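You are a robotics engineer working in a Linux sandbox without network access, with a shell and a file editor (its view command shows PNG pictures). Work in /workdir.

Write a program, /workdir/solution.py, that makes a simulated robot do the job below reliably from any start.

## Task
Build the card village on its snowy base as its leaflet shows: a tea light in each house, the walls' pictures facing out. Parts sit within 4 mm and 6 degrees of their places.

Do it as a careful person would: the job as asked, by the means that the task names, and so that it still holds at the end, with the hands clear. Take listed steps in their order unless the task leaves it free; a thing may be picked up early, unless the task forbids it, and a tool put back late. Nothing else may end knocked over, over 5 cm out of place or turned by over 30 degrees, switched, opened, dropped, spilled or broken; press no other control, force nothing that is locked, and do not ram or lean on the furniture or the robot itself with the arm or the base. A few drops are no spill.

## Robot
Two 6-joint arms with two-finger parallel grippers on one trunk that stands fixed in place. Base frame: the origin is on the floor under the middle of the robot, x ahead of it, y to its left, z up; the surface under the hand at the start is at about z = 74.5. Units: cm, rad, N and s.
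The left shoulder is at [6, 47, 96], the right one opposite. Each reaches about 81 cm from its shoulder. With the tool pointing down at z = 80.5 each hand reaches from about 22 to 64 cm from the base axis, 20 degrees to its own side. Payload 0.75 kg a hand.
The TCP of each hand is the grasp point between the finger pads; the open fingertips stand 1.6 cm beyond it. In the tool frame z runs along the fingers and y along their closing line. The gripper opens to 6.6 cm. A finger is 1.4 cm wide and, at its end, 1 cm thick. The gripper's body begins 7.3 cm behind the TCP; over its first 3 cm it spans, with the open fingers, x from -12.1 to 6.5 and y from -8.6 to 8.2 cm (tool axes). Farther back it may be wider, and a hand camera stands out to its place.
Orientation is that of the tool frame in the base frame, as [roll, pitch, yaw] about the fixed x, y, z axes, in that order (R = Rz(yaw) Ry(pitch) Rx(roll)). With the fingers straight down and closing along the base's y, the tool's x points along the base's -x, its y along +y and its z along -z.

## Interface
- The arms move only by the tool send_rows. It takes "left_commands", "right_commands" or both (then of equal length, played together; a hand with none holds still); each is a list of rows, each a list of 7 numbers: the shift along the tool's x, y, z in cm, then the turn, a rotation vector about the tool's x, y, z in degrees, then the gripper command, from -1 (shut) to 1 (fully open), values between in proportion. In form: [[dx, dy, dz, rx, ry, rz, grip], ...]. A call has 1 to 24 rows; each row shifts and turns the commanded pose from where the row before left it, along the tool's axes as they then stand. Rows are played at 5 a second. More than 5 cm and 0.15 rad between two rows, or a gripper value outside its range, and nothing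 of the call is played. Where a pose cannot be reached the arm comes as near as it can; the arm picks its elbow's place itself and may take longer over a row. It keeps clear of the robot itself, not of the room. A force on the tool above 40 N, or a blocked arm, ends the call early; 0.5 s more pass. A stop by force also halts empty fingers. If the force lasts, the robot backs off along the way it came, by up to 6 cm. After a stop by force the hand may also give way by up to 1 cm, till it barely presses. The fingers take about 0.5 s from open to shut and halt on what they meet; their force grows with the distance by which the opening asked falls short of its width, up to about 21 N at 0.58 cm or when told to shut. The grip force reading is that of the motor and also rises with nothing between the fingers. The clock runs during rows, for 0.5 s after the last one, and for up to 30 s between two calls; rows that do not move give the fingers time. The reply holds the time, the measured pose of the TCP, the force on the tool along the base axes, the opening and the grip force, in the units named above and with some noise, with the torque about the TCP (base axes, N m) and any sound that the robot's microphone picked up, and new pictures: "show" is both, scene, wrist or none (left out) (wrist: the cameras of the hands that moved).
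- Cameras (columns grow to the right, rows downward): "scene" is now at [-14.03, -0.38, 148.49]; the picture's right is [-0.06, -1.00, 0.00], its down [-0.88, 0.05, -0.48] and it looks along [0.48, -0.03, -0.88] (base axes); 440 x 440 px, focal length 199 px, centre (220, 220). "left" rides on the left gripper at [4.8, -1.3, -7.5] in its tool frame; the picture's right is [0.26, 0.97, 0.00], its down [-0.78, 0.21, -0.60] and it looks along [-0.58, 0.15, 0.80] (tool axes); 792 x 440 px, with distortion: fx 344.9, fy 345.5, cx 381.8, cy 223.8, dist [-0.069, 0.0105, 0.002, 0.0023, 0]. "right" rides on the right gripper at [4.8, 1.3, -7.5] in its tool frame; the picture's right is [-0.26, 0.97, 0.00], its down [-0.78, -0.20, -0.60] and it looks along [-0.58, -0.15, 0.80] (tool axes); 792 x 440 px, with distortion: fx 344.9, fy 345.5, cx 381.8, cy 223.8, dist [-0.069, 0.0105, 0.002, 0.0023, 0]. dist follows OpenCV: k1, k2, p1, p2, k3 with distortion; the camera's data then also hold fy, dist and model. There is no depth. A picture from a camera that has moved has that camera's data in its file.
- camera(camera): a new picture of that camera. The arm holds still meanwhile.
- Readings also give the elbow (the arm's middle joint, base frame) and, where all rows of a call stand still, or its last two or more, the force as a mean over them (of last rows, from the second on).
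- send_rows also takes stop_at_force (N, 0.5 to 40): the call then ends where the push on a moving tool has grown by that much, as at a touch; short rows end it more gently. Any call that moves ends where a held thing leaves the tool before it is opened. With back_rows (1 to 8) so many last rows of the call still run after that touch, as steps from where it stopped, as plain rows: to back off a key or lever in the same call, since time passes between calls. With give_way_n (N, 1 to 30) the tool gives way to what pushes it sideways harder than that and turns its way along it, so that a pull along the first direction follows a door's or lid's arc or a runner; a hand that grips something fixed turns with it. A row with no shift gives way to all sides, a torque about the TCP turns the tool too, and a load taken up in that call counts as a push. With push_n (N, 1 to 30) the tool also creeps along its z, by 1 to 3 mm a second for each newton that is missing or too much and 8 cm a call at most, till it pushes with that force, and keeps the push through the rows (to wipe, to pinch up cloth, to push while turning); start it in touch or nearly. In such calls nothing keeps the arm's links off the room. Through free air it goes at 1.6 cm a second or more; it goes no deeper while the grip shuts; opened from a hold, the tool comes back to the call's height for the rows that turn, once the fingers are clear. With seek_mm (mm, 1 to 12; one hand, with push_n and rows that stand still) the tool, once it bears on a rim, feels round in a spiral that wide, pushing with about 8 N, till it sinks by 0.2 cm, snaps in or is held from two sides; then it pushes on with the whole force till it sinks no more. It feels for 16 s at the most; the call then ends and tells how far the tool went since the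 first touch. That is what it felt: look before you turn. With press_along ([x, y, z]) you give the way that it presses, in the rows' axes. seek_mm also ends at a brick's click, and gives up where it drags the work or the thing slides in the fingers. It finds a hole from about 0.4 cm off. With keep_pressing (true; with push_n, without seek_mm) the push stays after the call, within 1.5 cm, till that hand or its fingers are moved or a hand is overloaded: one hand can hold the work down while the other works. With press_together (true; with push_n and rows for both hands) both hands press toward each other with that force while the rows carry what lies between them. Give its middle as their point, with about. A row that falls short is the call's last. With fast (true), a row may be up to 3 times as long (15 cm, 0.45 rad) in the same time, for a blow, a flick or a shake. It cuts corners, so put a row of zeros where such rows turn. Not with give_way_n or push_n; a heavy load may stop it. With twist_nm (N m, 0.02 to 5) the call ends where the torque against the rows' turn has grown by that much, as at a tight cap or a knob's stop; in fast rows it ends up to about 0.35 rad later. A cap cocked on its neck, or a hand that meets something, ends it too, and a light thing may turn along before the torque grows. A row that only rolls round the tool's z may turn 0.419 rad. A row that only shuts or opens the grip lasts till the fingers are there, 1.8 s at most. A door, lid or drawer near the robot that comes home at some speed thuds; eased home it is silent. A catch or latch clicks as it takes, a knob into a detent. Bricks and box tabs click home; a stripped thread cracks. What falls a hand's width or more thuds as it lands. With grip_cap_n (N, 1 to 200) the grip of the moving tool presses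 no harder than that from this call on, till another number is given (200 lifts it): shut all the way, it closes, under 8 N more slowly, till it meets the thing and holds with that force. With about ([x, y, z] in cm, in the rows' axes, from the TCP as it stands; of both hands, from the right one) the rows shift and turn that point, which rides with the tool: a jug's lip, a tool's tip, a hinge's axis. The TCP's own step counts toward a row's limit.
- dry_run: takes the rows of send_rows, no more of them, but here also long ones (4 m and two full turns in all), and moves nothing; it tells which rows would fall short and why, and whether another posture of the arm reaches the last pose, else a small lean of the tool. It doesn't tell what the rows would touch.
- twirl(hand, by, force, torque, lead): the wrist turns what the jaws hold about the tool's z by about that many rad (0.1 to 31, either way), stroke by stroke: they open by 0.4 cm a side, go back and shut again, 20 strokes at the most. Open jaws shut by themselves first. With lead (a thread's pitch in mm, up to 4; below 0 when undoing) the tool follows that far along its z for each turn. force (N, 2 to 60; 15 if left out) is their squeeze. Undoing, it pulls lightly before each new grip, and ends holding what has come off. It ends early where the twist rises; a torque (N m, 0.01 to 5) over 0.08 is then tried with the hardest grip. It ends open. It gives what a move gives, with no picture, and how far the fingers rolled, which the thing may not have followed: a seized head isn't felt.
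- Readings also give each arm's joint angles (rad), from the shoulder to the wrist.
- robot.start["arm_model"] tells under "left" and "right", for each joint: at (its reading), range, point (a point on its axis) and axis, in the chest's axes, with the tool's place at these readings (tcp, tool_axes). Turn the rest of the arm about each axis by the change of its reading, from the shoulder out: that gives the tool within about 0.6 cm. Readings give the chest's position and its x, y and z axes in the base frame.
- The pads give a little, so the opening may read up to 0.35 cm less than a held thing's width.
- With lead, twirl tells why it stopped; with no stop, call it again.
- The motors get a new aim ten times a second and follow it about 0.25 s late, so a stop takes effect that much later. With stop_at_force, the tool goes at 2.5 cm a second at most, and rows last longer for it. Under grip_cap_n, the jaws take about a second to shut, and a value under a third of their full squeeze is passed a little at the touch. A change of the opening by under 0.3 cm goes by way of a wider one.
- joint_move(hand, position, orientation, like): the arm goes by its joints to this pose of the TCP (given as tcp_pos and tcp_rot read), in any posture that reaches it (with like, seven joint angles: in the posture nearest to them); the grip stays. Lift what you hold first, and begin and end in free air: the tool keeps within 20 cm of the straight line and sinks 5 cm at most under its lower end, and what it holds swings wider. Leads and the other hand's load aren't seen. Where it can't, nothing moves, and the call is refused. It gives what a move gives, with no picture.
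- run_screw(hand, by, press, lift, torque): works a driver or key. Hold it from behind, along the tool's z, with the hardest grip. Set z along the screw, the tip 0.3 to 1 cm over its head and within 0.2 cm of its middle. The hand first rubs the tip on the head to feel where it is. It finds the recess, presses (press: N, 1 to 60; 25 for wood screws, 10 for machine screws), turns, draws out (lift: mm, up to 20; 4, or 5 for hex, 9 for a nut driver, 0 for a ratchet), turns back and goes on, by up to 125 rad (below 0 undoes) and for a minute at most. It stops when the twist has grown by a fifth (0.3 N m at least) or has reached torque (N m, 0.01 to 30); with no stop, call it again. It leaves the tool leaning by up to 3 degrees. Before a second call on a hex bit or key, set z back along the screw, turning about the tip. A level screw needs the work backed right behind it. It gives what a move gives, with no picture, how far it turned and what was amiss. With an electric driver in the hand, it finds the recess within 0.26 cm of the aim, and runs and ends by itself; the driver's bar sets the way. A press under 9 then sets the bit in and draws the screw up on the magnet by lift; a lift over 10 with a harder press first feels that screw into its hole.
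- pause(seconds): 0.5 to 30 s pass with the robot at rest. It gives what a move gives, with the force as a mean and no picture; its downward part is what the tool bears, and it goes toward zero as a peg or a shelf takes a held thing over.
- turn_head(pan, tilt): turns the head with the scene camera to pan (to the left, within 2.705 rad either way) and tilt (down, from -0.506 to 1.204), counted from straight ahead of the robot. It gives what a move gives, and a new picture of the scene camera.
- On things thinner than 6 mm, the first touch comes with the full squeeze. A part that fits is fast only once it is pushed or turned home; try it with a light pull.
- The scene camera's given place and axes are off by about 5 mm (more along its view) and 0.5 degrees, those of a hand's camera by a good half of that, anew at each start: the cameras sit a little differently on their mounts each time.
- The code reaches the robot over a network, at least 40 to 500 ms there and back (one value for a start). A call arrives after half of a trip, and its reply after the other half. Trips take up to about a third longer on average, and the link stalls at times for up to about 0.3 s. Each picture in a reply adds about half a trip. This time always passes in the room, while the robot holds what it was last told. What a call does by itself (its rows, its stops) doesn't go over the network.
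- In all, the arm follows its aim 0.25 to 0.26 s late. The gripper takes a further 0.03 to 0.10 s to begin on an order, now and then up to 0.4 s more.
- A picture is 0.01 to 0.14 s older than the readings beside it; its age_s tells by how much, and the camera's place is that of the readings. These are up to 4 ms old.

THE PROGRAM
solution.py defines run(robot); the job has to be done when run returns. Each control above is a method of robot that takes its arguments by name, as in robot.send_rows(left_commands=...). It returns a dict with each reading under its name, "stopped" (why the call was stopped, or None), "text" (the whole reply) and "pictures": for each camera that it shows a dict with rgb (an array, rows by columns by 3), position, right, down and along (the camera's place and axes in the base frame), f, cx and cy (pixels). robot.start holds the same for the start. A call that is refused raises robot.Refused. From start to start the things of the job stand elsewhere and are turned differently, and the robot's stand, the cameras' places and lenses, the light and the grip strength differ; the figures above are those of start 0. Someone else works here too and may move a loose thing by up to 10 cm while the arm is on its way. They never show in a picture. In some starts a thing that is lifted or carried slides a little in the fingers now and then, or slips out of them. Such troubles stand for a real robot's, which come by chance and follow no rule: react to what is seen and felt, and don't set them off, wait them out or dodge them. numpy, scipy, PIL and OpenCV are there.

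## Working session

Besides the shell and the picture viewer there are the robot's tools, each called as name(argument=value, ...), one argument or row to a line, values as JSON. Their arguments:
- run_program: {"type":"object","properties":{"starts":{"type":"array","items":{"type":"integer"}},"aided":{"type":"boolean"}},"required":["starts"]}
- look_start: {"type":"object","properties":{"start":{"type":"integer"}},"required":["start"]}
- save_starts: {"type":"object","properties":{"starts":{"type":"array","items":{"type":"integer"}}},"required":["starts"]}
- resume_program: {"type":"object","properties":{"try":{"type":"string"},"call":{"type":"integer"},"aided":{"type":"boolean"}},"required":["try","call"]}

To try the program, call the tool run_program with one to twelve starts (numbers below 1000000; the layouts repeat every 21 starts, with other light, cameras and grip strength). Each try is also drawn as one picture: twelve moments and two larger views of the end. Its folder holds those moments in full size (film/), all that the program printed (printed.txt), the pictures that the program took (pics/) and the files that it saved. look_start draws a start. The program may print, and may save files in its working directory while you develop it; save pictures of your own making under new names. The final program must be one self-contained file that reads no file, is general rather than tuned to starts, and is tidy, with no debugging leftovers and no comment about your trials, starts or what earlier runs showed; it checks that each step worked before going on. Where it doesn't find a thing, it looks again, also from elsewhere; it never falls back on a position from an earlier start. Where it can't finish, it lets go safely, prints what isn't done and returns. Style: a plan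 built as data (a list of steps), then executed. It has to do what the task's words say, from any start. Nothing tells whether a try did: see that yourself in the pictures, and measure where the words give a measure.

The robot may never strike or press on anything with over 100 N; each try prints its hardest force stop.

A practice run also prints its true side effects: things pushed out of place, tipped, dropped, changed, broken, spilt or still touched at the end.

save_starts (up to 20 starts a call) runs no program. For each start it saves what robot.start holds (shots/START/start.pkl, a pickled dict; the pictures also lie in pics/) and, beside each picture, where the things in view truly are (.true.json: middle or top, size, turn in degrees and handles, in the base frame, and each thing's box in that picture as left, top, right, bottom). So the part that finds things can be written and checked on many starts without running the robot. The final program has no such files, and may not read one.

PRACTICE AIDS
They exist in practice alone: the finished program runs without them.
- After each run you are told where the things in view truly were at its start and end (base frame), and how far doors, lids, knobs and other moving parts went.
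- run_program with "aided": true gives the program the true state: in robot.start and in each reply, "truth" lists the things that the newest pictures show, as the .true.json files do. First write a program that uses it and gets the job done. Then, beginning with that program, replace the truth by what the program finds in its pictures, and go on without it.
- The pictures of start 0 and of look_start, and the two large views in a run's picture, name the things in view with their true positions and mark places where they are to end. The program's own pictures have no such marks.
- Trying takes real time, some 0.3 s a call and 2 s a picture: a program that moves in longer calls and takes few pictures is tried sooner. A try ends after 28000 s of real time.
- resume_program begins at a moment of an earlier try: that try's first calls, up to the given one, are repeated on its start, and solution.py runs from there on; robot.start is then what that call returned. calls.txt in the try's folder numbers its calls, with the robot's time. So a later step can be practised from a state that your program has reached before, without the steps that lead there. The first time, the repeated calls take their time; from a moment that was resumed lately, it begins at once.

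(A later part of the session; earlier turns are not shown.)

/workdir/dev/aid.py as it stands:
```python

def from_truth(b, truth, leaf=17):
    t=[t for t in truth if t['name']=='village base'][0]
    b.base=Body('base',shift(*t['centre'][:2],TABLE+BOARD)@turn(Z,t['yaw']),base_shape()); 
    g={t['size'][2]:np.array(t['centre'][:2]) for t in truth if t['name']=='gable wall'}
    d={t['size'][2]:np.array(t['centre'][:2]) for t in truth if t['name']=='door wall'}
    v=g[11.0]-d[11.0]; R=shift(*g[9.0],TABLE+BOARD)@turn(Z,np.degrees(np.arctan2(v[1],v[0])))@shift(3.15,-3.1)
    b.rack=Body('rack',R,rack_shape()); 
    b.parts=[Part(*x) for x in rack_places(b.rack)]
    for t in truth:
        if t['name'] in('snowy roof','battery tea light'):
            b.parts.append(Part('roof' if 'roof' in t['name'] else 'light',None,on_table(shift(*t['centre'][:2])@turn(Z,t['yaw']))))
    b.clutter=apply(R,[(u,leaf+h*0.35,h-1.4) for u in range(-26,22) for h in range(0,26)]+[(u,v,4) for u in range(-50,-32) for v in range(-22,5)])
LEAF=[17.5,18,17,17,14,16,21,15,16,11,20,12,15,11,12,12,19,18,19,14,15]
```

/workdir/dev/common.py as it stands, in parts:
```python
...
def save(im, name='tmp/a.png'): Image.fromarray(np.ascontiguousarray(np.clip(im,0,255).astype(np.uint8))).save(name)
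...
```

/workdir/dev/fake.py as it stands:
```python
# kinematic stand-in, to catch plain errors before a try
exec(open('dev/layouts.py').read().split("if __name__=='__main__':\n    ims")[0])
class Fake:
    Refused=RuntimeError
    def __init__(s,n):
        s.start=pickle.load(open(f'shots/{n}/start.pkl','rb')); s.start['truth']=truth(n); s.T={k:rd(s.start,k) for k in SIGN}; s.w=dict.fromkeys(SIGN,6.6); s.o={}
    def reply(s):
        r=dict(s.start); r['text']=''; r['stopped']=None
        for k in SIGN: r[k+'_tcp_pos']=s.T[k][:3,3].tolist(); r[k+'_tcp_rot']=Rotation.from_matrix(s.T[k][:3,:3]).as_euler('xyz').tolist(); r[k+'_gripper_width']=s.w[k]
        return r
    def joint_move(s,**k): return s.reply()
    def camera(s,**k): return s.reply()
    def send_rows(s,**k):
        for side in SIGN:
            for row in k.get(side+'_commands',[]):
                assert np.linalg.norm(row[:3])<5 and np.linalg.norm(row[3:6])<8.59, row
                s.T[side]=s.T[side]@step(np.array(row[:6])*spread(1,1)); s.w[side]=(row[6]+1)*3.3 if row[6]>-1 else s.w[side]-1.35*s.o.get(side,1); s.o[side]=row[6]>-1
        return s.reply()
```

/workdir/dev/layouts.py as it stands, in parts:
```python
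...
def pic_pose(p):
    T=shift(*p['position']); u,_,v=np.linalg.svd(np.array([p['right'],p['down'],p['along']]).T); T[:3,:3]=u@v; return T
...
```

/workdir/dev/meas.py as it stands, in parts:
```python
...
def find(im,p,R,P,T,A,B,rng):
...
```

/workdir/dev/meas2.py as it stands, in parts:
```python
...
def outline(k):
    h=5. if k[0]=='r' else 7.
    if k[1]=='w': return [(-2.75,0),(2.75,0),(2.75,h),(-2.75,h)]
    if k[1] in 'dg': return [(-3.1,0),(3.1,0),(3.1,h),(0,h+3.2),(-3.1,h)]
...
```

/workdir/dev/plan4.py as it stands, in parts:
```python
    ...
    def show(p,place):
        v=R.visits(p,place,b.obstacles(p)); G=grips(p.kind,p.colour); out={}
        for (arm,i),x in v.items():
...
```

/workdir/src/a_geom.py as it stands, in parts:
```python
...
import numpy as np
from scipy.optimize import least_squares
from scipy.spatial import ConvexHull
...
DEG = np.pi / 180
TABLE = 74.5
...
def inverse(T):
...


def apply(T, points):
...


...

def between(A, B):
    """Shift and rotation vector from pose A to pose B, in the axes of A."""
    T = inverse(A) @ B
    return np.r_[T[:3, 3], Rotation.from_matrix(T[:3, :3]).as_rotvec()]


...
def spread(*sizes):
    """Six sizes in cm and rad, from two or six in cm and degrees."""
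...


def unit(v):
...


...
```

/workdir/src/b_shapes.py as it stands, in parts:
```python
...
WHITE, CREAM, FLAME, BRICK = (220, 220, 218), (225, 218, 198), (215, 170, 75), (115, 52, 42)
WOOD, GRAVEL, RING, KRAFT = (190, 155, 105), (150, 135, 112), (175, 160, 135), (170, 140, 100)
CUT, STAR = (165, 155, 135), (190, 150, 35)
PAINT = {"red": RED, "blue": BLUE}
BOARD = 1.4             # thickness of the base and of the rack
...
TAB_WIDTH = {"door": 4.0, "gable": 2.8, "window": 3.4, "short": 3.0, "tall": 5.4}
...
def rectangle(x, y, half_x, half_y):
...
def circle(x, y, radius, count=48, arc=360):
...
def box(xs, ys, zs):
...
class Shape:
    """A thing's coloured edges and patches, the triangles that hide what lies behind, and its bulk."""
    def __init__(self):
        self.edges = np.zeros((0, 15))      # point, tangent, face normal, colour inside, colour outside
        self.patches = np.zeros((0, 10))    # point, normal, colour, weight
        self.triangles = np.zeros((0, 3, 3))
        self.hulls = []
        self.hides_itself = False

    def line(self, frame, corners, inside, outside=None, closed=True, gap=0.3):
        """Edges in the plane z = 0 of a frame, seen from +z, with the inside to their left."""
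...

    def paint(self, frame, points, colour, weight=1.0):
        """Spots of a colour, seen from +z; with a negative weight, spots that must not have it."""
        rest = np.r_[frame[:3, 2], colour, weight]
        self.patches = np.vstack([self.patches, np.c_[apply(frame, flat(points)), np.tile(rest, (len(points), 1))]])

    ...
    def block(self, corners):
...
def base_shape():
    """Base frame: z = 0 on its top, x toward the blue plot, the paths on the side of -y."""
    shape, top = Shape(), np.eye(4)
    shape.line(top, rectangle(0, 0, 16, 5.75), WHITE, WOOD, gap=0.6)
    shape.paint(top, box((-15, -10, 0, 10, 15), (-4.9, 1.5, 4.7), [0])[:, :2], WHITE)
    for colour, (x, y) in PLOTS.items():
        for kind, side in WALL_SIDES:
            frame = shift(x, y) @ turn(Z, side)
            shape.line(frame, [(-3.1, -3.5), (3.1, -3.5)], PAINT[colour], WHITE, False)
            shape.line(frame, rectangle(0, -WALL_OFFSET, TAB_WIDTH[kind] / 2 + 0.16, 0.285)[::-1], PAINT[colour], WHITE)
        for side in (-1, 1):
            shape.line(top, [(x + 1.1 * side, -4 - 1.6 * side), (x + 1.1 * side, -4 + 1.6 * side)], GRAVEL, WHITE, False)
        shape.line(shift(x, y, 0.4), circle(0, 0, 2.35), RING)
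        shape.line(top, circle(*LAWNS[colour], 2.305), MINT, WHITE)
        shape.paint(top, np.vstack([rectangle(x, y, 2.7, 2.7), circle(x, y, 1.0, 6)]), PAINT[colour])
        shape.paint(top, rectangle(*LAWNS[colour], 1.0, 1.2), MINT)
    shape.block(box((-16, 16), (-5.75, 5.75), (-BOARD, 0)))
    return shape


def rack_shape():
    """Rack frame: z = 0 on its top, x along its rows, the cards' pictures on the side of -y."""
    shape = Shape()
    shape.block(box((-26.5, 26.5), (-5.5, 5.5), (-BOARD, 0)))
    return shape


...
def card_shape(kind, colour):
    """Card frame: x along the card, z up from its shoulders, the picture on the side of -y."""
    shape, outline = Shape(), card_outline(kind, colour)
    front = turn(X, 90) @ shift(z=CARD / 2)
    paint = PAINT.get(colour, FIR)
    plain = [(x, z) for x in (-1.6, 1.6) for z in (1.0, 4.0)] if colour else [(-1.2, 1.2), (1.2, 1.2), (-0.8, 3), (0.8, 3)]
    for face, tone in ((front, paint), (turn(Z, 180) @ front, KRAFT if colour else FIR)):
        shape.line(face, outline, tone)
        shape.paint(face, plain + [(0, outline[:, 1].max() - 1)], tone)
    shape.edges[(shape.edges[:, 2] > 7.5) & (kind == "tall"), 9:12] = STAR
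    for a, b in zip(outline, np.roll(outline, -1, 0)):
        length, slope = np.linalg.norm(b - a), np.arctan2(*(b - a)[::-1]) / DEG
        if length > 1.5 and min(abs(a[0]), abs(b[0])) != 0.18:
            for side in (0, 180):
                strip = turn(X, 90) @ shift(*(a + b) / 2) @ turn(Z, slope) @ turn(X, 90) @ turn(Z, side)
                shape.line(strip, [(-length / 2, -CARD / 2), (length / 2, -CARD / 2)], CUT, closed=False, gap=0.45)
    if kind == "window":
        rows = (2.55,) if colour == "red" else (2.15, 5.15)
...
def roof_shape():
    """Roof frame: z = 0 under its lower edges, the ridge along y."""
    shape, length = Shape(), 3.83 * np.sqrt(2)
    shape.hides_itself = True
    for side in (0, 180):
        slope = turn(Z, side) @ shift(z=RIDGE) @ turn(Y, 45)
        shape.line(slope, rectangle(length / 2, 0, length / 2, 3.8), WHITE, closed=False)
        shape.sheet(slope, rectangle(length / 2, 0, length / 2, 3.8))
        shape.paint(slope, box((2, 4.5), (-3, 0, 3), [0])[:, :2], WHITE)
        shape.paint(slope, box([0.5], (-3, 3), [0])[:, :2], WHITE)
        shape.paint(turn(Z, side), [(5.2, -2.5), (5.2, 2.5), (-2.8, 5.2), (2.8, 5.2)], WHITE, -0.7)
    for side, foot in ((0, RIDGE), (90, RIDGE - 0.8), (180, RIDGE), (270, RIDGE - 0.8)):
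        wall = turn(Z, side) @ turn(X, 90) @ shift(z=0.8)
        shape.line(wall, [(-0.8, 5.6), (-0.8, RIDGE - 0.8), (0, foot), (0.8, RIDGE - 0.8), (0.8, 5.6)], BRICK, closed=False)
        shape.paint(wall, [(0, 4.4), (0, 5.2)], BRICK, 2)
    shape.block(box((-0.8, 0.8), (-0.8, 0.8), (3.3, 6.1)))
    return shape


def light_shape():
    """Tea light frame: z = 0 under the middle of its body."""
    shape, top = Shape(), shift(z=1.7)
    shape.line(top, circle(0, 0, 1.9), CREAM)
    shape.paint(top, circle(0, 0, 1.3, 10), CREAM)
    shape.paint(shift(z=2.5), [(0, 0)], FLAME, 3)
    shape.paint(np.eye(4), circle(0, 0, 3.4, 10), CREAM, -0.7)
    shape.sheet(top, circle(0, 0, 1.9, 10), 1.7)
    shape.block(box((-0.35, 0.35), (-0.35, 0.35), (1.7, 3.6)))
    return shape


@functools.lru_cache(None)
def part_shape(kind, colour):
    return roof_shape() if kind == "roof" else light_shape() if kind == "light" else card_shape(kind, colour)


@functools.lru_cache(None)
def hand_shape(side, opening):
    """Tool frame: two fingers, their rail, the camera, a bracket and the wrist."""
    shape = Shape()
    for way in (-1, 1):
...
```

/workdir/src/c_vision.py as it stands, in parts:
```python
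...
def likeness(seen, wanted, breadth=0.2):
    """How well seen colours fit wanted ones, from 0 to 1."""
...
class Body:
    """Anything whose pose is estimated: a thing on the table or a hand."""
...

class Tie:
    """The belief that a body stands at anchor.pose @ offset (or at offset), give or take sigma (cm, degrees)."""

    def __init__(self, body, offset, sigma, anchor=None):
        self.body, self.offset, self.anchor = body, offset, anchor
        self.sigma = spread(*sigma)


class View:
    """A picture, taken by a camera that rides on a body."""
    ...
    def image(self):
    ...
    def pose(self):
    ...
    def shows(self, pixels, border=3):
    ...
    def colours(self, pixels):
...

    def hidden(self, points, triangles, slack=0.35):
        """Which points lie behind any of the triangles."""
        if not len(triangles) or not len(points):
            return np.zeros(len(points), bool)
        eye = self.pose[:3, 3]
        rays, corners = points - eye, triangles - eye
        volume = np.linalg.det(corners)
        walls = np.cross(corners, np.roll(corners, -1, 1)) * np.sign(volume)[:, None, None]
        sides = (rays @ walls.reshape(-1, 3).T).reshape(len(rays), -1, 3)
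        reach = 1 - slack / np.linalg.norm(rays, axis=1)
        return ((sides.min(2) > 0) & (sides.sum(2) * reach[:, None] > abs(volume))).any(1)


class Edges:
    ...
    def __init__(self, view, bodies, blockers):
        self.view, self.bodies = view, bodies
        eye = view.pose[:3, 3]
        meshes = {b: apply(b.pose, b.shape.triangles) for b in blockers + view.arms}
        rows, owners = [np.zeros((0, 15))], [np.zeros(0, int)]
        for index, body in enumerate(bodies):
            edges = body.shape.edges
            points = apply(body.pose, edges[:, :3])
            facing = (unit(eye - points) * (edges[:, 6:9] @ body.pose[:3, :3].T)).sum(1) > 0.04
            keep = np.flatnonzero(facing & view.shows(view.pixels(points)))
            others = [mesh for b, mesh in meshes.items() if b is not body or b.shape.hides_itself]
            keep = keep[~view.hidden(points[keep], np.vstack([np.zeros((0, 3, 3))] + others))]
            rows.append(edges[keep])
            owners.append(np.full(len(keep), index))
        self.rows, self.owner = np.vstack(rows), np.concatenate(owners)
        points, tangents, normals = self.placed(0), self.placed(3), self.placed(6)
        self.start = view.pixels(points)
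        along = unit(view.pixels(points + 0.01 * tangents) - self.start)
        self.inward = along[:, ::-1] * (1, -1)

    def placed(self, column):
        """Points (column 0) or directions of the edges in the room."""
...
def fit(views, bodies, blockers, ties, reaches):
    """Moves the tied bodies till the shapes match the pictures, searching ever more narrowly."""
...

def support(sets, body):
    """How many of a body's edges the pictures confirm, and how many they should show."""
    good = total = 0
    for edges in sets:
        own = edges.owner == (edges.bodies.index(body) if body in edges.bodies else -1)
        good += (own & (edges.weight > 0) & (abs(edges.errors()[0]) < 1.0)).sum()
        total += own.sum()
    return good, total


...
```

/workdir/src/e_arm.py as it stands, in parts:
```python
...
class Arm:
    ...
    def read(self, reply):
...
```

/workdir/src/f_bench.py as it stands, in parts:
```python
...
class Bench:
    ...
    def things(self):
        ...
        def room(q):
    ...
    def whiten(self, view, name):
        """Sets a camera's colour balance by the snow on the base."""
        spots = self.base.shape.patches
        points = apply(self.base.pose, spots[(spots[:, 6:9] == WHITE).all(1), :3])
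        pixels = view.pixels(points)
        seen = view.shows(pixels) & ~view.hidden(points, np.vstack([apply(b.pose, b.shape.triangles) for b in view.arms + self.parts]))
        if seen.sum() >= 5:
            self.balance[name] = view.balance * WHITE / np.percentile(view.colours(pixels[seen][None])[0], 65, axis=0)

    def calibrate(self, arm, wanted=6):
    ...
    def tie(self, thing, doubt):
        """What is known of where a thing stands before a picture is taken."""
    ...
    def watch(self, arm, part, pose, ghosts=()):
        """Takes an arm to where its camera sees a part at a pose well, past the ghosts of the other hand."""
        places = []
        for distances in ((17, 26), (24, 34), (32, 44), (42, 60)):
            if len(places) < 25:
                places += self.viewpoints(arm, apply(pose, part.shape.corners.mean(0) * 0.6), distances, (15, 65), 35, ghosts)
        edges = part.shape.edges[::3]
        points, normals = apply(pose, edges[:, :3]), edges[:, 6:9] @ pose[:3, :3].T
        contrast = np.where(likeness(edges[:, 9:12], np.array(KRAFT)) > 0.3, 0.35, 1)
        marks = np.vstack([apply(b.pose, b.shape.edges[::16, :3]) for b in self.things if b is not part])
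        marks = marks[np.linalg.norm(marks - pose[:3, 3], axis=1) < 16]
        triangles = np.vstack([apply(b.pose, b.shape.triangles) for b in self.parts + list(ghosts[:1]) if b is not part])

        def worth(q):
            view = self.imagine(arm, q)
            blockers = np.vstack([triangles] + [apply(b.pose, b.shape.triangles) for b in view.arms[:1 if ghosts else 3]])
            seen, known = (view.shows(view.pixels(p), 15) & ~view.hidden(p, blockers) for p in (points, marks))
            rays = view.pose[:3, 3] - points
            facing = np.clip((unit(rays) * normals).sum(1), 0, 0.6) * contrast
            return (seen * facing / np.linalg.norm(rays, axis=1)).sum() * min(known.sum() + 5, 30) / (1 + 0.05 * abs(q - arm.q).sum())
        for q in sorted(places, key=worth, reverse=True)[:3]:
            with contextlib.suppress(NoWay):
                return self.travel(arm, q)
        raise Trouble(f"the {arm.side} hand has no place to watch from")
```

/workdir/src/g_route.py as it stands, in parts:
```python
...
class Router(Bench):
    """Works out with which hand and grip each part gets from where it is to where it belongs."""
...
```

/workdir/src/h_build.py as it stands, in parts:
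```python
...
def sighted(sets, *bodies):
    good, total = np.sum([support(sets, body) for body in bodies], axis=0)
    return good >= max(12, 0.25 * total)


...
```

View /workdir/tmp/b.png

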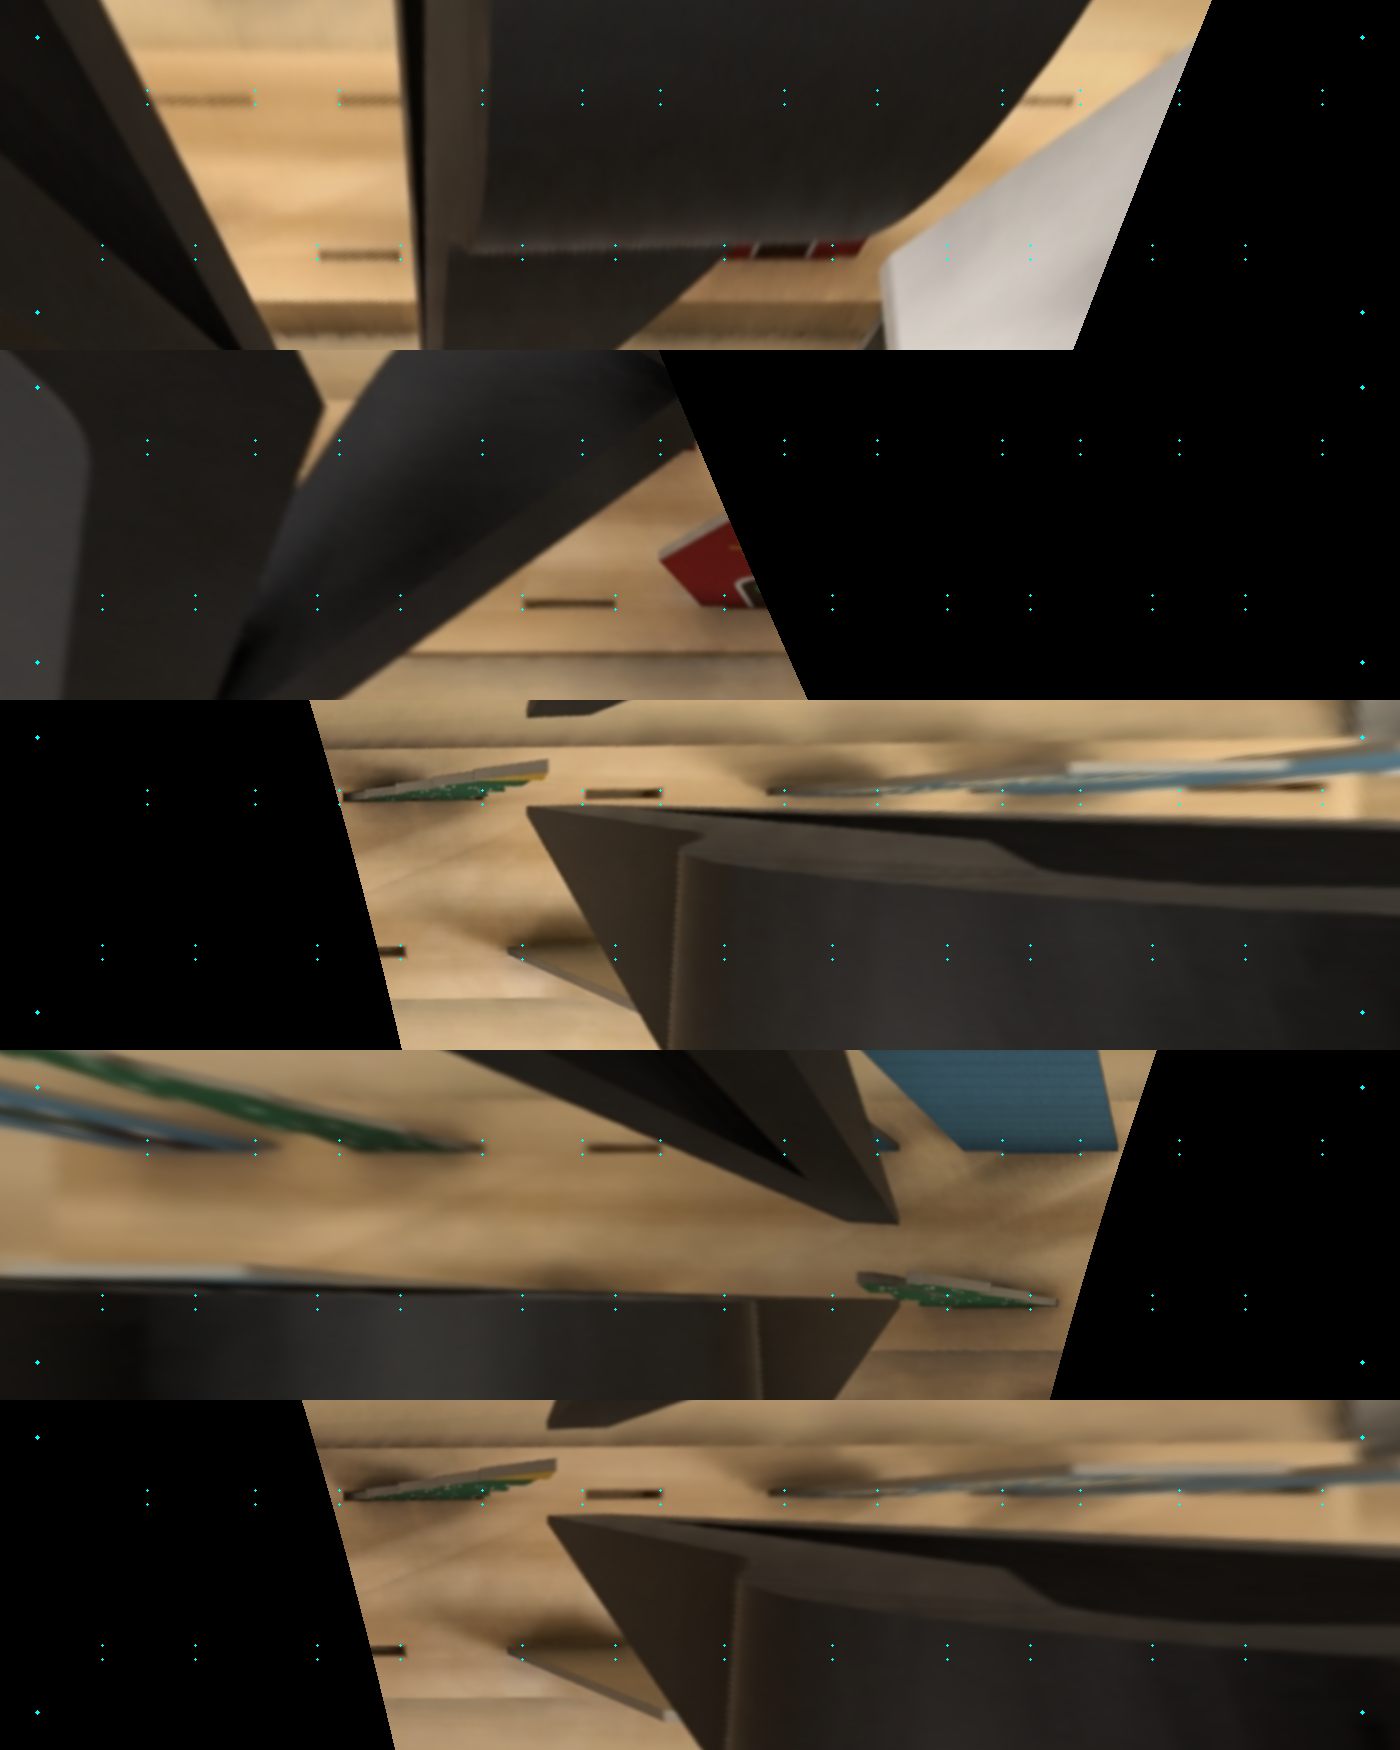

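```bash
cd /workdir; cp -r src tmp/src_019; python - <<'EOF'
import re
def sub(f,a,b,n=1):
    s=open(f).read(); assert s.count(a)>=1,(f,a); assert n==0 or s.count(a)==n,(f,a,s.count(a)); open(f,'w').write(s.replace(a,b))
sub('src/b_shapes.py','CUT, STAR = (165, 155, 135), (190, 150, 35)','CUT, STAR, SHADE = (165, 155, 135), (190, 150, 35), (85, 60, 35)')
sub('src/b_shapes.py','''def rack_shape():
    """Rack frame: z = 0 on its top, x along its rows, the cards' pictures on the side of -y."""
    shape = Shape()
    shape.block(box((-26.5, 26.5), (-5.5, 5.5), (-BOARD, 0)))
    return shape
''','''@functools.lru_cache(None)
def rack_shape(empty_slots=()):
    """Rack frame: z = 0 on its top, x along its rows, the cards' pictures on the side of -y."""
    shape = Shape()
    for x, y, kind in empty_slots:
        shape.line(np.eye(4), rectangle(x, y, TAB_WIDTH[kind] / 2 + 0.08, 0.17)[::-1], WOOD, SHADE)
    shape.block(box((-25.9, 25.9), (-5.1, 5.1), (-BOARD, 0)))
    return shape
''')
sub('src/a_geom.py','''def between(A, B):''','''def steps(twists):
    """The same for many twists."""
    poses = np.tile(np.eye(4), (len(twists), 1, 1))
    poses[:, :3, :3], poses[:, :3, 3] = Rotation.from_rotvec(twists[:, 3:]).as_matrix(), twists[:, :3]
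    return poses


def between(A, B):''')
sub('src/c_vision.py','''class Tie:''','''def mesh(bodies):
    """The triangles of some bodies, in the room."""
    return np.vstack([np.zeros((0, 3, 3))] + [apply(body.pose, body.shape.triangles) for body in bodies])


class Tie:''')
sub('src/c_vision.py','''    def hidden(self, points, triangles, slack=0.35):
        """Which points lie behind any of the triangles."""
        if not len(triangles) or not len(points):
            return np.zeros(len(points), bool)
        eye = self.pose[:3, 3]
        rays, corners = points - eye, triangles - eye
        volume = np.linalg.det(corners)
        walls = np.cross(corners, np.roll(corners, -1, 1)) * np.sign(volume)[:, None, None]
        sides = (rays @ walls.reshape(-1, 3).T).reshape(len(rays), -1, 3)
        reach = 1 - slack / np.linalg.norm(rays, axis=1)
        return ((sides.min(2) > 0) & (sides.sum(2) * reach[:, None] > abs(volume))).any(1)
''','''    def sees(self, points, bodies, border=3):
        """Which points are in the picture, and behind neither these bodies nor the arms."""
        seen = self.shows(self.pixels(points), border)
        rays, corners = points[seen] - self.pose[:3, 3], mesh([*bodies, *self.arms]) - self.pose[:3, 3]
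        volume = np.linalg.det(corners)
        walls = np.cross(corners, np.roll(corners, -1, 1)) * np.sign(volume)[:, None, None]
        a, b, c = rays.astype(np.float32) @ walls.transpose(1, 2, 0).astype(np.float32)
        reach = 1 - 0.35 / np.linalg.norm(rays, axis=1, keepdims=True)
        seen[seen] = ~((a > 0) & (b > 0) & (c > 0) & ((a + b + c) * reach > abs(volume))).any(1)
        return seen
''')
sub('src/c_vision.py','''        meshes = {b: apply(b.pose, b.shape.triangles) for b in blockers + view.arms}
        rows, owners = [np.zeros((0, 15))], [np.zeros(0, int)]
        for index, body in enumerate(bodies):
            edges = body.shape.edges
            points = apply(body.pose, edges[:, :3])
            facing = (unit(eye - points) * (edges[:, 6:9] @ body.pose[:3, :3].T)).sum(1) > 0.04
            keep = np.flatnonzero(facing & view.shows(view.pixels(points)))
            others = [mesh for b, mesh in meshes.items() if b is not body or b.shape.hides_itself]
            keep = keep[~view.hidden(points[keep], np.vstack([np.zeros((0, 3, 3))] + others))]
            rows.append(edges[keep])
            owners.append(np.full(len(keep), index))
        self.rows, self.owner = np.vstack(rows), np.concatenate(owners)
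        points, tangents, normals = self.placed(0), self.placed(3), self.placed(6)
''','''        rows, owners = [np.zeros((0, 15))], [np.zeros(0, int)]
        for index, body in enumerate(bodies):
            edges = body.shape.edges
            points = apply(body.pose, edges[:, :3])
            facing = (unit(eye - points) * (edges[:, 6:9] @ body.pose[:3, :3].T)).sum(1) > 0.04
            keep = np.flatnonzero(facing & view.shows(view.pixels(points)))
            if len(keep):
                keep = keep[view.sees(points[keep], [b for b in blockers if b is not body or b.shape.hides_itself])]
            rows.append(edges[keep])
            owners.append(np.full(len(keep), index))
        self.rows, self.owner = np.vstack(rows), np.concatenate(owners)
        points, tangents, normals = self.placed(0), self.placed(3), self.placed(6)
        self.plain = (unit(eye - points) * normals).sum(1) > 0.2        # not seen at a graze
''')
sub('src/c_vision.py','''        own = edges.owner == (edges.bodies.index(body) if body in edges.bodies else -1)
''','''        own = edges.plain & np.isin(edges.owner, [i for i, body in enumerate(edges.bodies) if body in bodies])
''')
sub('src/c_vision.py','''def support(sets, body):
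    """How many of a body's edges the pictures confirm, and how many they should show."""''','''def support(sets, *bodies):
    """How many edges of some bodies the pictures confirm, and how many they should show."""''')
sub('src/f_bench.py','''        pixels = view.pixels(points)
        seen = view.shows(pixels) & ~view.hidden(points, np.vstack([apply(b.pose, b.shape.triangles) for b in view.arms + self.parts]))
        if seen.sum() >= 5:
            self.balance[name] = view.balance * WHITE / np.percentile(view.colours(pixels[seen][None])[0], 65, axis=0)
''','''        points = points[view.sees(points, self.parts)]
        if len(points) >= 5:
            self.balance[name] = view.balance * WHITE / np.percentile(view.colours(view.pixels(points)[None])[0], 65, axis=0)
''')
sub('src/f_bench.py','''        triangles = np.vstack([apply(b.pose, b.shape.triangles) for b in self.parts + list(ghosts[:1]) if b is not part])
''','''        blockers = [b for b in self.parts + list(ghosts[:1]) if b is not part]
''')
sub('src/f_bench.py','''            blockers = np.vstack([triangles] + [apply(b.pose, b.shape.triangles) for b in view.arms[:1 if ghosts else 3]])
            seen, known = (view.shows(view.pixels(p), 15) & ~view.hidden(p, blockers) for p in (points, marks))
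''','''            view.arms = view.arms[:1 if ghosts else 3]
            seen, known = (view.sees(p, blockers, 15) for p in (points, marks))
''')
sub('src/h_build.py','''    good, total = np.sum([support(sets, body) for body in bodies], axis=0)
''','''    good, total = support(sets, *bodies)
''')
EOF
cat > src/d_search.py <<'EOF'


# ---------------------------------------------------------------- searching pictures

def rate(views, bodies, poses, blockers):
    """How well the views show the colours of a body, and of those that ride on it, at each of many poses."""
    seats = [inverse(bodies[0].pose) @ body.pose for body in bodies]
    spots = np.vstack([np.c_[apply(seat, body.shape.patches[:, :3]), body.shape.patches[:, 3:6] @ seat[:3, :3].T,
                             body.shape.patches[:, 6:]] for seat, body in zip(seats, bodies)])
    score, count = np.zeros(len(poses)), np.full(len(poses), 0.3 * spots[:, 9].clip(0).sum())
    middles = poses[:, :3] @ np.r_[spots[:, :3].mean(0), 1]
    for view, first in itertools.product(views, range(0, len(poses), 5000)):
        some = first + np.flatnonzero(view.sees(middles[first:first + 5000], blockers))
        if len(some):
            turns = poses[some, :3, :3].transpose(0, 2, 1)
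            points = spots[:, :3] @ turns + poses[some, None, :3, 3]
            pixels = view.pixels(points)
            facing = (unit(view.pose[:3, 3] - points) * (spots[:, 3:6] @ turns)).sum(-1) > 0.15
            weights = spots[:, 9] * (facing & view.shows(pixels))
            score[some] += (weights * likeness(view.colours(pixels), spots[:, 6:9], 0.14)).sum(1)
            count[some] += weights.clip(0).sum(1)
    return score / count


def hunt(views, bodies, poses, pitch, blockers, count=6):
    """The best places for a body among and between poses that lie a pitch apart, with their ratings."""
    ratings, dice, finds = rate(views, bodies, poses, blockers), np.random.default_rng(0), []
    for _ in range(count):
        best = poses[ratings.argmax()]
        ratings[np.linalg.norm(poses[:, :3, 3] - best[:3, 3], axis=1) < 2 * max(pitch[:3])] = -1
        for size in (0.6, 0.25):
            near = best @ steps(np.vstack([np.zeros(6), dice.normal(0, size, (80, 6)) * pitch]))
            closer = rate(views, bodies, near, blockers)
            best = near[closer.argmax()]
        finds.append((closer.max(), best))
    return sorted(finds, key=lambda find: -find[0])


def bare_wood(view, parts):
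    """The pixels of a view that show nothing but the table."""
    mask = (likeness(view.image, np.float32(WOOD), 0.11) > 0.5).astype(np.uint8)
    for part in parts:
        cv2.fillConvexPoly(mask, cv2.convexHull(view.pixels(apply(part.pose, part.shape.corners)).astype(np.int32)), 0)
    return cv2.morphologyEx(mask, cv2.MORPH_OPEN, np.ones((3, 3))) > 0


class Relief:
    """How high the things on the table may be, at most: all is taken to be full till a camera has looked through it."""

    CELL, STEEP = 1.5, 3.3

    def __init__(self):
        axes = np.arange(26, 90, self.CELL), np.arange(-63, 64, self.CELL), np.arange(0, 29, self.CELL) + TABLE
        self.points = np.stack(np.meshgrid(*axes, indexing="ij"), -1)
        self.free = np.zeros(self.points.shape[:3], bool)

    def carve(self, view, parts):
        pixels = view.pixels(self.points)
        shown = view.shows(pixels)
        columns, rows = pixels[shown].round().astype(int).T
        self.free[shown] |= bare_wood(view, parts)[rows, columns]

    def surface(self, known):
        """Points on the outside of all that stands about, apart from the known things."""
        bare = self.free[..., 0].copy()
        for thing in known:
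            low, high = thing.shape.bounds
            local = apply(inverse(thing.pose), self.points[..., 0, :])[..., :2]
            bare |= ((local > low[:2, 0] - 1.6) & (local < high[:2, 0] + 1.6)).all(-1)
        inland = cv2.distanceTransform((~bare).astype(np.uint8), cv2.DIST_L2, 5) * self.CELL
        full = np.logical_and.accumulate(~self.free & (self.points[..., 2] - TABLE < self.STEEP * inland[..., None]), -1)
        return self.points[full & ~binary_erosion(full, border_value=1) & (self.points[..., 2] > TABLE)]
EOF
sed -i 's/^from scipy.optimize import least_squares/from scipy.ndimage import binary_erosion\nfrom scipy.optimize import least_squares/' src/a_geom.py
cat > dev/s1.py <<'EOF'
exec(open('dev/fake.py').read()); exec(open('dev/aid.py').read())
def grid(xs,ys,z,yaws):
    g=np.array(list(itertools.product(xs,ys,[z],[0],[0],np.array(yaws)*DEG))); return steps(g)
ims=[]
for s in range(20):
    F=Fake(s); b=Router(F); from_truth(b,F.start['truth']); tb,tr=b.base.pose,b.rack.pose
    p=F.start['pictures']['scene']; t0=time.time()
    arms=[x for a in b.arms for x in (a.hand,a.forearm)]
    v=View(p,Body('head',pic_pose(p)),np.eye(4),1.0,arms)
    pts=box(range(28,60,2),range(-30,30,2),[TABLE]); pts=pts[v.sees(pts,[])]
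    bal=WOOD/np.median(v.colours(v.pixels(pts)[None])[0],axis=0)
    v=View(p,v.body,np.eye(4),bal,arms)
    f=hunt([v],[b.base],grid(np.arange(26,62,1.5),np.arange(-30,30,1.5),TABLE+BOARD,range(0,360,8)),spread(1.5,1.5,0,0,0,8),[],3)
    b.base.pose=f[0][1]; sets,_=fit([v],[b.base],[],[b.tie(b.base,1)],(4,2.5,1.5)); b.whiten(v,'scene')
    out=[s,[round(x[0],2) for x in f],support(sets,b.base),(between(tb,b.base.pose)/spread(1,1))[[0,1,5]].round(1),bal.round(2),(b.balance['scene']/bal).round(2)]
    v=View(p,v.body,np.eye(4),b.balance['scene'],arms); R=[b.rack]+[q for q in b.parts if q.place.board]
    g=grid(np.arange(30,70,1.5),np.arange(-30,30,1.5),TABLE+BOARD,range(0,360,5))
    f=hunt([v],R,g,spread(1.5,1.5,0,0,0,5),[],3)
    b.rack.pose=f[0][1]
    for q in R[1:]: q.pose=q.place.pose
    sets,_=fit([v],R,R,[b.tie(q,1) for q in R],(4,2.5,1.5))
    print(*out,'|',[round(x[0],2) for x in f],support(sets,*R),(between(tr,b.rack.pose)/spread(1,1))[[0,1,5]].round(1),round(time.time()-t0),flush=True)
    m=bare_wood(v,R[1:]); im=v.image.copy(); im[m]*=(0.4,1,0.4); ims.append(im[60:260,60:380])
save(np.vstack([np.hstack(ims[i:i+4]) for i in range(0,20,4)]),'tmp/b.png')
EOF
python dev/s1.py 2>&1 | sed 's/np.float64//g; s/np.int64//g'
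```

```text
0 [(0.43), (0.42), (0.26)] ((488), (772)) [-0.6  0.  -0.2] [1.18 1.11 1.05] [0.79 0.84 0.91] | [(0.39), (0.38), (0.38)] ((276), (1137)) [-28.2   1.2 148.8] 4
1 [(0.43), (0.42), (0.25)] ((509), (772)) [-0.3  0.7  0.6] [1.19 1.09 0.99] [0.87 0.91 1.01] | [(0.4), (0.4), (0.39)] ((378), (1341)) [ 19.1  -9.  129.9] 4
2 [(0.49), (0.39), (0.25)] ((491), (772)) [ 0.7 -0.3 -0.5] [1.17 1.24 1.22] [0.79 0.8  0.89] | [(0.43), (0.43), (0.42)] ((133), (1022)) [-30.7   8.7 118.5] 5
3 [(0.41), (0.41), (0.23)] ((483), (772)) [ 0.8  0.8 -0. ] [1.1  1.04 0.98] [0.87 0.91 1.  ] | [(0.41), (0.41), (0.41)] ((170), (803)) [-40.6  -0.3 150.7] 4
4 [(0.44), (0.42), (0.25)] ((503), (772)) [ 0.7 -1.3 -0.5] [1.11 1.09 1.01] [0.87 0.91 1.01] | [(0.41), (0.41), (0.4)] ((385), (1541)) [ 22.3 -28.2 177.2] 5
5 [(0.43), (0.37), (0.24)] ((474), (772)) [-0.1 -1.1  0.1] [1.07 1.04 0.98] [0.84 0.87 0.95] | [(0.4), (0.4), (0.4)] ((276), (1256)) [24.2 -6.9 97.9] 5
6 [(0.44), (0.44), (0.36)] ((502), (772)) [ 0.1  0.8 -0.1] [1.03 0.99 0.89] [0.88 0.92 1.03] | [(0.39), (0.38), (0.38)] ((333), (1488)) [ -23.8  -16.2 -137.9] 4
7 [(0.46), (0.41), (0.26)] ((468), (772)) [0.1 1.  0.2] [1.08 1.06 0.98] [0.92 0.96 1.06] | [(0.41), (0.41), (0.4)] ((372), (1416)) [   2.5   -9.  -179.6] 5
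8 [(0.43), (0.39), (0.24)] ((469), (772)) [0.2 0.2 0.4] [1.09 1.08 1.01] [0.82 0.85 0.95] | [(0.39), (0.38), (0.38)] ((222), (1147)) [26.4 -6.2 86.2] 4
9 [(0.48), (0.36), (0.25)] ((481), (772)) [-0.6 -0.4 -0.3] [1.14 1.1  1.04] [0.81 0.86 0.93] | [(0.38), (0.37), (0.37)] ((350), (1224)) [ 29.3  -8.6 130.6] 4
10 [(0.55), (0.39), (0.39)] ((487), (772)) [-0.   0.1  0.5] [1.41 1.44 1.39] [0.85 0.86 0.92] | [(0.42), (0.41), (0.41)] ((92), (614)) [-29.9   3.6 123.2] 4
11 [(0.48), (0.4), (0.27)] ((480), (772)) [-0.2 -0.4  0.8] [1.11 1.08 0.99] [0.83 0.87 0.95] | [(0.4), (0.39), (0.38)] ((180), (831)) [-24.9  11.1 122.7] 4
12 [(0.5), (0.47), (0.28)] ((487), (772)) [-0.5  0.4  0.1] [1.22 1.17 1.1 ] [0.83 0.86 0.94] | [(0.39), (0.39), (0.39)] ((327), (1391)) [ 19.9  -7.6 134.3] 4
13 [(0.47), (0.46), (0.27)] ((492), (772)) [0.2 1.1 1. ] [1.08 1.06 1.03] [0.87 0.91 0.99] | [(0.43), (0.43), (0.43)] ((103), (823)) [-36.4  10.  122. ] 5
14 [(0.53), (0.53), (0.28)] ((500), (772)) [ 0.8 -1.1  0.1] [1.16 1.15 1.1 ] [0.86 0.89 0.96] | [(0.4), (0.4), (0.4)] ((341), (1439)) [ 27.8 -24.8 159.2] 5
15 [(0.46), (0.4), (0.26)] ((490), (772)) [-0.9  0.8  0.8] [1.23 1.21 1.14] [0.85 0.89 1.  ] | [(0.41), (0.39), (0.38)] ((587), (1566)) [ 32.7 -27.6 173. ] 5
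16 [(0.49), (0.43), (0.3)] ((495), (772)) [-0.1  0.6  1. ] [1.17 1.12 1.02] [0.87 0.9  0.99] | [(0.41), (0.41), (0.4)] ((347), (1435)) [ -6.3  -9.7 174.3] 4
17 [(0.54), (0.49), (0.29)] ((499), (772)) [-1.  -0.8  0.4] [1.15 1.29 1.3 ] [0.94 0.97 1.05] | [(0.4), (0.4), (0.4)] ((433), (1516)) [ 20.6 -15.4 142.6] 4
18 [(0.49), (0.38), (0.27)] ((496), (772)) [-0.   0.4  0.9] [1.26 1.24 1.18] [0.9  0.94 1.02] | [(0.41), (0.4), (0.4)] ((452), (1549)) [ 35.7 -24.1 179.3] 4
19 [(0.49), (0.48), (0.25)] ((476), (772)) [-0.3  0.3  0.9] [0.96 0.89 0.83] [0.9  0.97 1.05] | [(0.4), (0.39), (0.39)] ((305), (1400)) [  -6.7  -10.1 -174.1] 3
```

View /workdir/tmp/b.png

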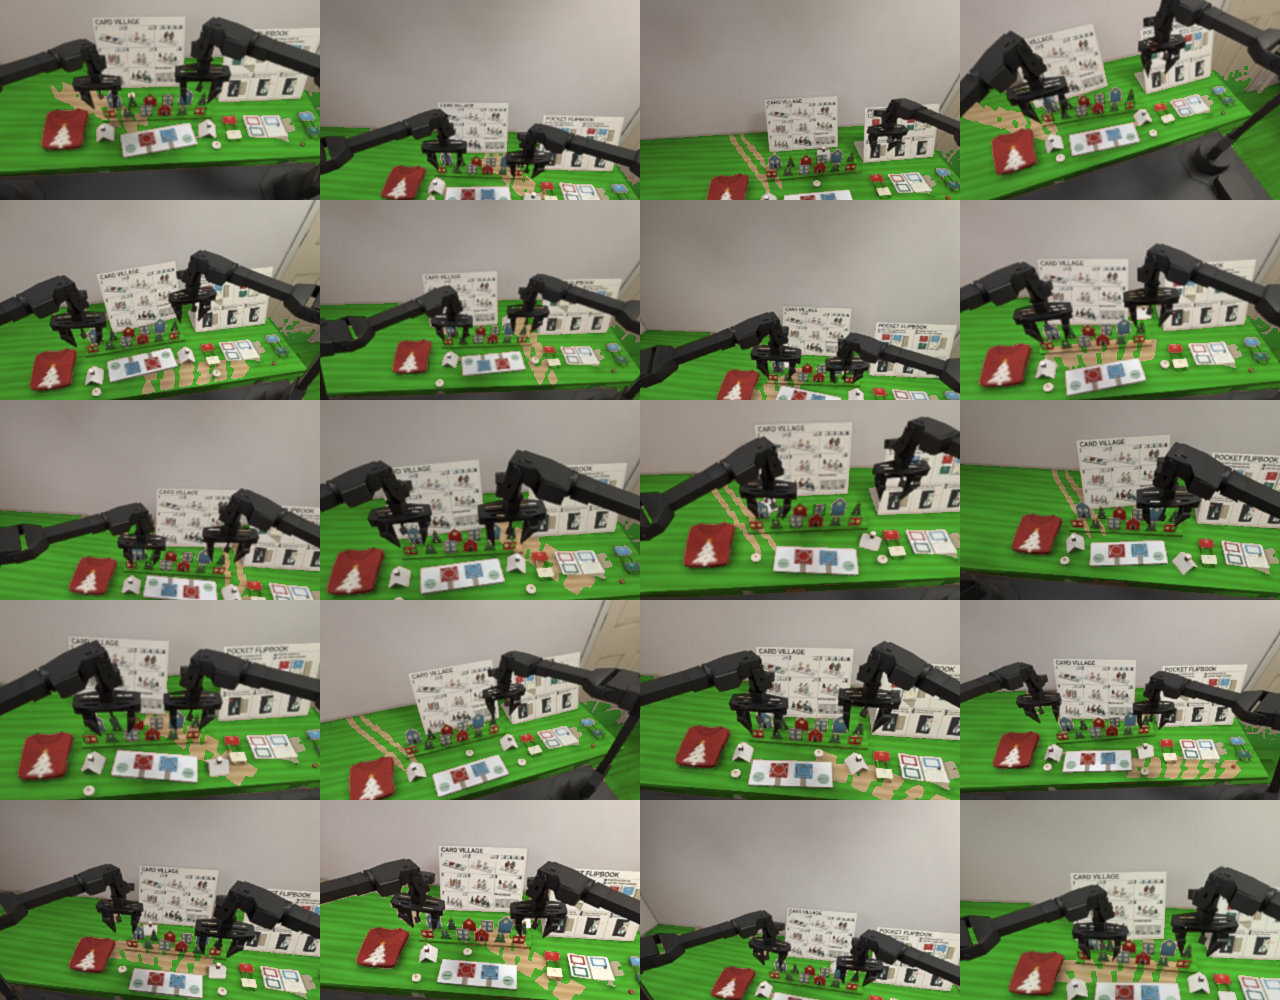

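```bash
cd /workdir; python - <<'EOF'
def sub(f,a,b,n=1):
    s=open(f).read(); assert s.count(a)>=1,(f,a); assert n==0 or s.count(a)==n,(f,a,s.count(a)); open(f,'w').write(s.replace(a,b))
s=open('src/d_search.py').read()
a=s.index('def rate('); b=s.index('def hunt(')
s=s[:a]+'''def rate(views, bodies, poses, blockers):
    """How well the views show all the colours of a body, and of those that ride on it, at each of many poses."""
    seats = [inverse(bodies[0].pose) @ body.pose for body in bodies]
    spots = np.vstack([np.c_[apply(seat, body.shape.patches[:, :3]), body.shape.patches[:, 3:6] @ seat[:3, :3].T,
                             body.shape.patches[:, 6:]] for seat, body in zip(seats, bodies)])
    groups = (spots[:, None, 6:] == np.unique(spots[:, 6:], axis=0)).all(-1)
    shares = groups / groups.sum(0)
    counts = np.full((len(poses), groups.shape[1]), 0.3)
    scores, middles = 0.1 * counts, poses[:, :3] @ np.r_[spots[:, :3].mean(0), 1]
    for view, first in itertools.product(views, range(0, len(poses), 5000)):
        some = first + np.flatnonzero(view.sees(middles[first:first + 5000], blockers))
        if len(some):
            turns = poses[some, :3, :3].transpose(0, 2, 1)
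            points = spots[:, :3] @ turns + poses[some, None, :3, 3]
            pixels = view.pixels(points)
            shown = view.shows(pixels) & ((unit(view.pose[:3, 3] - points) * (spots[:, 3:6] @ turns)).sum(-1) > 0.15)
            like = likeness(view.colours(pixels), spots[:, 6:9])
            scores[some] += (shown * np.where(spots[:, 9] > 0, like, 1 - like)) @ shares
            counts[some] += shown @ shares
    return np.exp(np.log(scores / counts + 0.01).mean(1))


'''+s[b:]
open('src/d_search.py','w').write(s)
f='src/b_shapes.py'
sub(f,'''    def paint(self, frame, points, colour, weight=1.0):
        """Spots of a colour, seen from +z; with a negative weight, spots that must not have it."""
        rest = np.r_[frame[:3, 2], colour, weight]''','''    def paint(self, frame, points, colour, present=True):
        """Spots, seen from +z, that have a colour or must not have it."""
        rest = np.r_[frame[:3, 2], colour, present]''')
sub(f,'# point, normal, colour, weight','# point, normal, colour, whether it is present')
sub(f,'WHITE, -0.7)','WHITE, False)'); sub(f,'CREAM, -0.7)','CREAM, False)'); sub(f,'BRICK, 2)','BRICK)'); sub(f,'FLAME, 3)','FLAME)')
sub(f,'''        shape.paint(face, plain + [(0, outline[:, 1].max() - 1)], tone)
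''','''        if tone != KRAFT:
            shape.paint(face, plain + [(0, outline[:, 1].max() - 1)], tone)
''')
sub(f,'''        shape.paint(top, np.vstack([rectangle(x, y, 2.7, 2.7), circle(x, y, 1.0, 6)]), PAINT[colour])''','''        shape.paint(top, np.vstack([rectangle(x, y, 2.7, 2.7), circle(x, y, 1.2, 6)]), PAINT[colour])''')
sub(f,'WOOD, GRAVEL, RING, KRAFT = (190, 155, 105)','WOOD, GRAVEL, RING, KRAFT = (175, 145, 103)')
EOF
sed -i 's/bal=WOOD\//bal=np.array(WOOD)\//' dev/s1.py; python dev/s1.py 2>&1 | sed 's/np.float64//g; s/np.int64//g'
```

```text
0 [(0.58), (0.55), (0.48)] ((484), (772)) [-0.6  0.  -0.2] [1.09 1.04 1.03] [0.86 0.9  0.93] | [(0.21), (0.17), (0.16)] ((795), (1670)) [-0.6 -0.2 -0.1] 3
1 [(0.59), (0.58), (0.51)] ((507), (772)) [-0.3  0.7  0.6] [1.1  1.02 0.97] [0.94 0.97 1.03] | [(0.18), (0.16), (0.15)] ((524), (1202)) [-0.5  0.8  0.4] 2
2 [(0.64), (0.54), (0.53)] ((488), (772)) [ 0.7 -0.3 -0.5] [1.08 1.16 1.2 ] [0.86 0.86 0.91] | [(0.22), (0.22), (0.16)] ((1042), (1883)) [ 1.  -0.5 -0.1] 3
3 [(0.55), (0.55), (0.33)] ((487), (772)) [ 0.8  0.8 -0.1] [1.01 0.97 0.96] [0.95 0.97 1.02] | [(0.19), (0.19), (0.15)] ((710), (1585)) [0.8 0.9 0. ] 3
4 [(0.6), (0.52), (0.51)] ((498), (772)) [ 0.7 -1.3 -0.5] [1.02 1.02 0.99] [0.94 0.97 1.03] | [(0.22), (0.2), (0.19)] ((811), (1653)) [-0.8  1.7 -0.2] 4
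5 [(0.56), (0.53), (0.51)] ((472), (772)) [-0.1 -1.1  0. ] [0.99 0.97 0.96] [0.91 0.93 0.97] | [(0.17), (0.17), (0.16)] ((175), (484)) [ 5.7 -2.1 68.5] 3
6 [(0.61), (0.6), (0.57)] ((500), (772)) [ 0.1  0.8 -0.1] [0.95 0.92 0.88] [0.96 0.98 1.05] | [(0.18), (0.16), (0.16)] ((177), (616)) [ -1.   -8.  -79.2] 3
7 [(0.61), (0.53), (0.5)] ((468), (772)) [0.1 0.9 0.2] [1.   0.99 0.96] [1.   1.02 1.08] | [(0.21), (0.2), (0.16)] ((822), (1651)) [-0.2  1.1  0.8] 4
8 [(0.59), (0.54), (0.48)] ((467), (772)) [0.2 0.2 0.4] [1.   1.01 0.99] [0.89 0.91 0.97] | [(0.2), (0.18), (0.17)] ((670), (1569)) [-0.2 -0.5  0.5] 3
9 [(0.62), (0.59), (0.49)] ((476), (772)) [-0.6 -0.4 -0.3] [1.05 1.02 1.02] [0.88 0.92 0.95] | [(0.21), (0.17), (0.17)] ((742), (1648)) [-0.6 -0.7 -0.2] 4
10 [(0.67), (0.67), (0.55)] ((487), (772)) [-0.   0.1  0.5] [1.3  1.35 1.37] [0.92 0.92 0.94] | [(0.22), (0.21), (0.16)] ((828), (1674)) [-0.1  0.2  0.3] 4
11 [(0.63), (0.62), (0.56)] ((475), (772)) [-0.2 -0.4  0.8] [1.02 1.01 0.97] [0.9  0.93 0.97] | [(0.22), (0.22), (0.17)] ((878), (1714)) [-0.1 -0.7  0.5] 3
12 [(0.64), (0.59), (0.49)] ((485), (772)) [-0.5  0.4  0.1] [1.12 1.1  1.08] [0.9  0.92 0.96] | [(0.21), (0.17), (0.17)] ((648), (1456)) [-0.4  0.4 -0.4] 3
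13 [(0.61), (0.6), (0.6)] ((492), (772)) [0.2 1.1 1. ] [0.99 0.99 1.01] [0.94 0.97 1.01] | [(0.22), (0.21), (0.16)] ((959), (1838)) [0.  1.3 0.7] 4
14 [(0.66), (0.65), (0.64)] ((499), (772)) [ 0.8 -1.1  0.1] [1.06 1.08 1.08] [0.94 0.95 0.98] | [(0.26), (0.25), (0.19)] ((867), (1620)) [ 1.  -1.2  0.2] 3
15 [(0.62), (0.62), (0.62)] ((489), (772)) [-0.9  0.8  0.8] [1.13 1.13 1.12] [0.93 0.95 1.01] | [(0.25), (0.24), (0.19)] ((880), (1606)) [-0.9  1.1  0.5] 3
16 [(0.65), (0.61), (0.56)] ((493), (772)) [-0.1  0.6  1. ] [1.08 1.05 1.  ] [0.94 0.96 1.01] | [(0.21), (0.2), (0.17)] ((744), (1497)) [-0.2  0.8  0.9] 3
17 [(0.68), (0.66), (0.36)] ((500), (772)) [-1.  -0.8  0.4] [1.06 1.2  1.28] [1.02 1.03 1.07] | [(0.29), (0.27), (0.22)] ((1019), (1668)) [-1.1 -1.   0.4] 3
18 [(0.62), (0.53), (0.35)] ((492), (772)) [-0.   0.4  0.9] [1.17 1.16 1.15] [0.98 1.01 1.04] | [(0.2), (0.19), (0.19)] ((799), (1621)) [-0.   0.3  0.7] 3
19 [(0.65), (0.64), (0.53)] ((472), (772)) [-0.3  0.3  0.9] [0.88 0.83 0.81] [0.98 1.04 1.07] | [(0.24), (0.22), (0.15)] ((622), (1246)) [-0.3  0.4  0.5] 2
```

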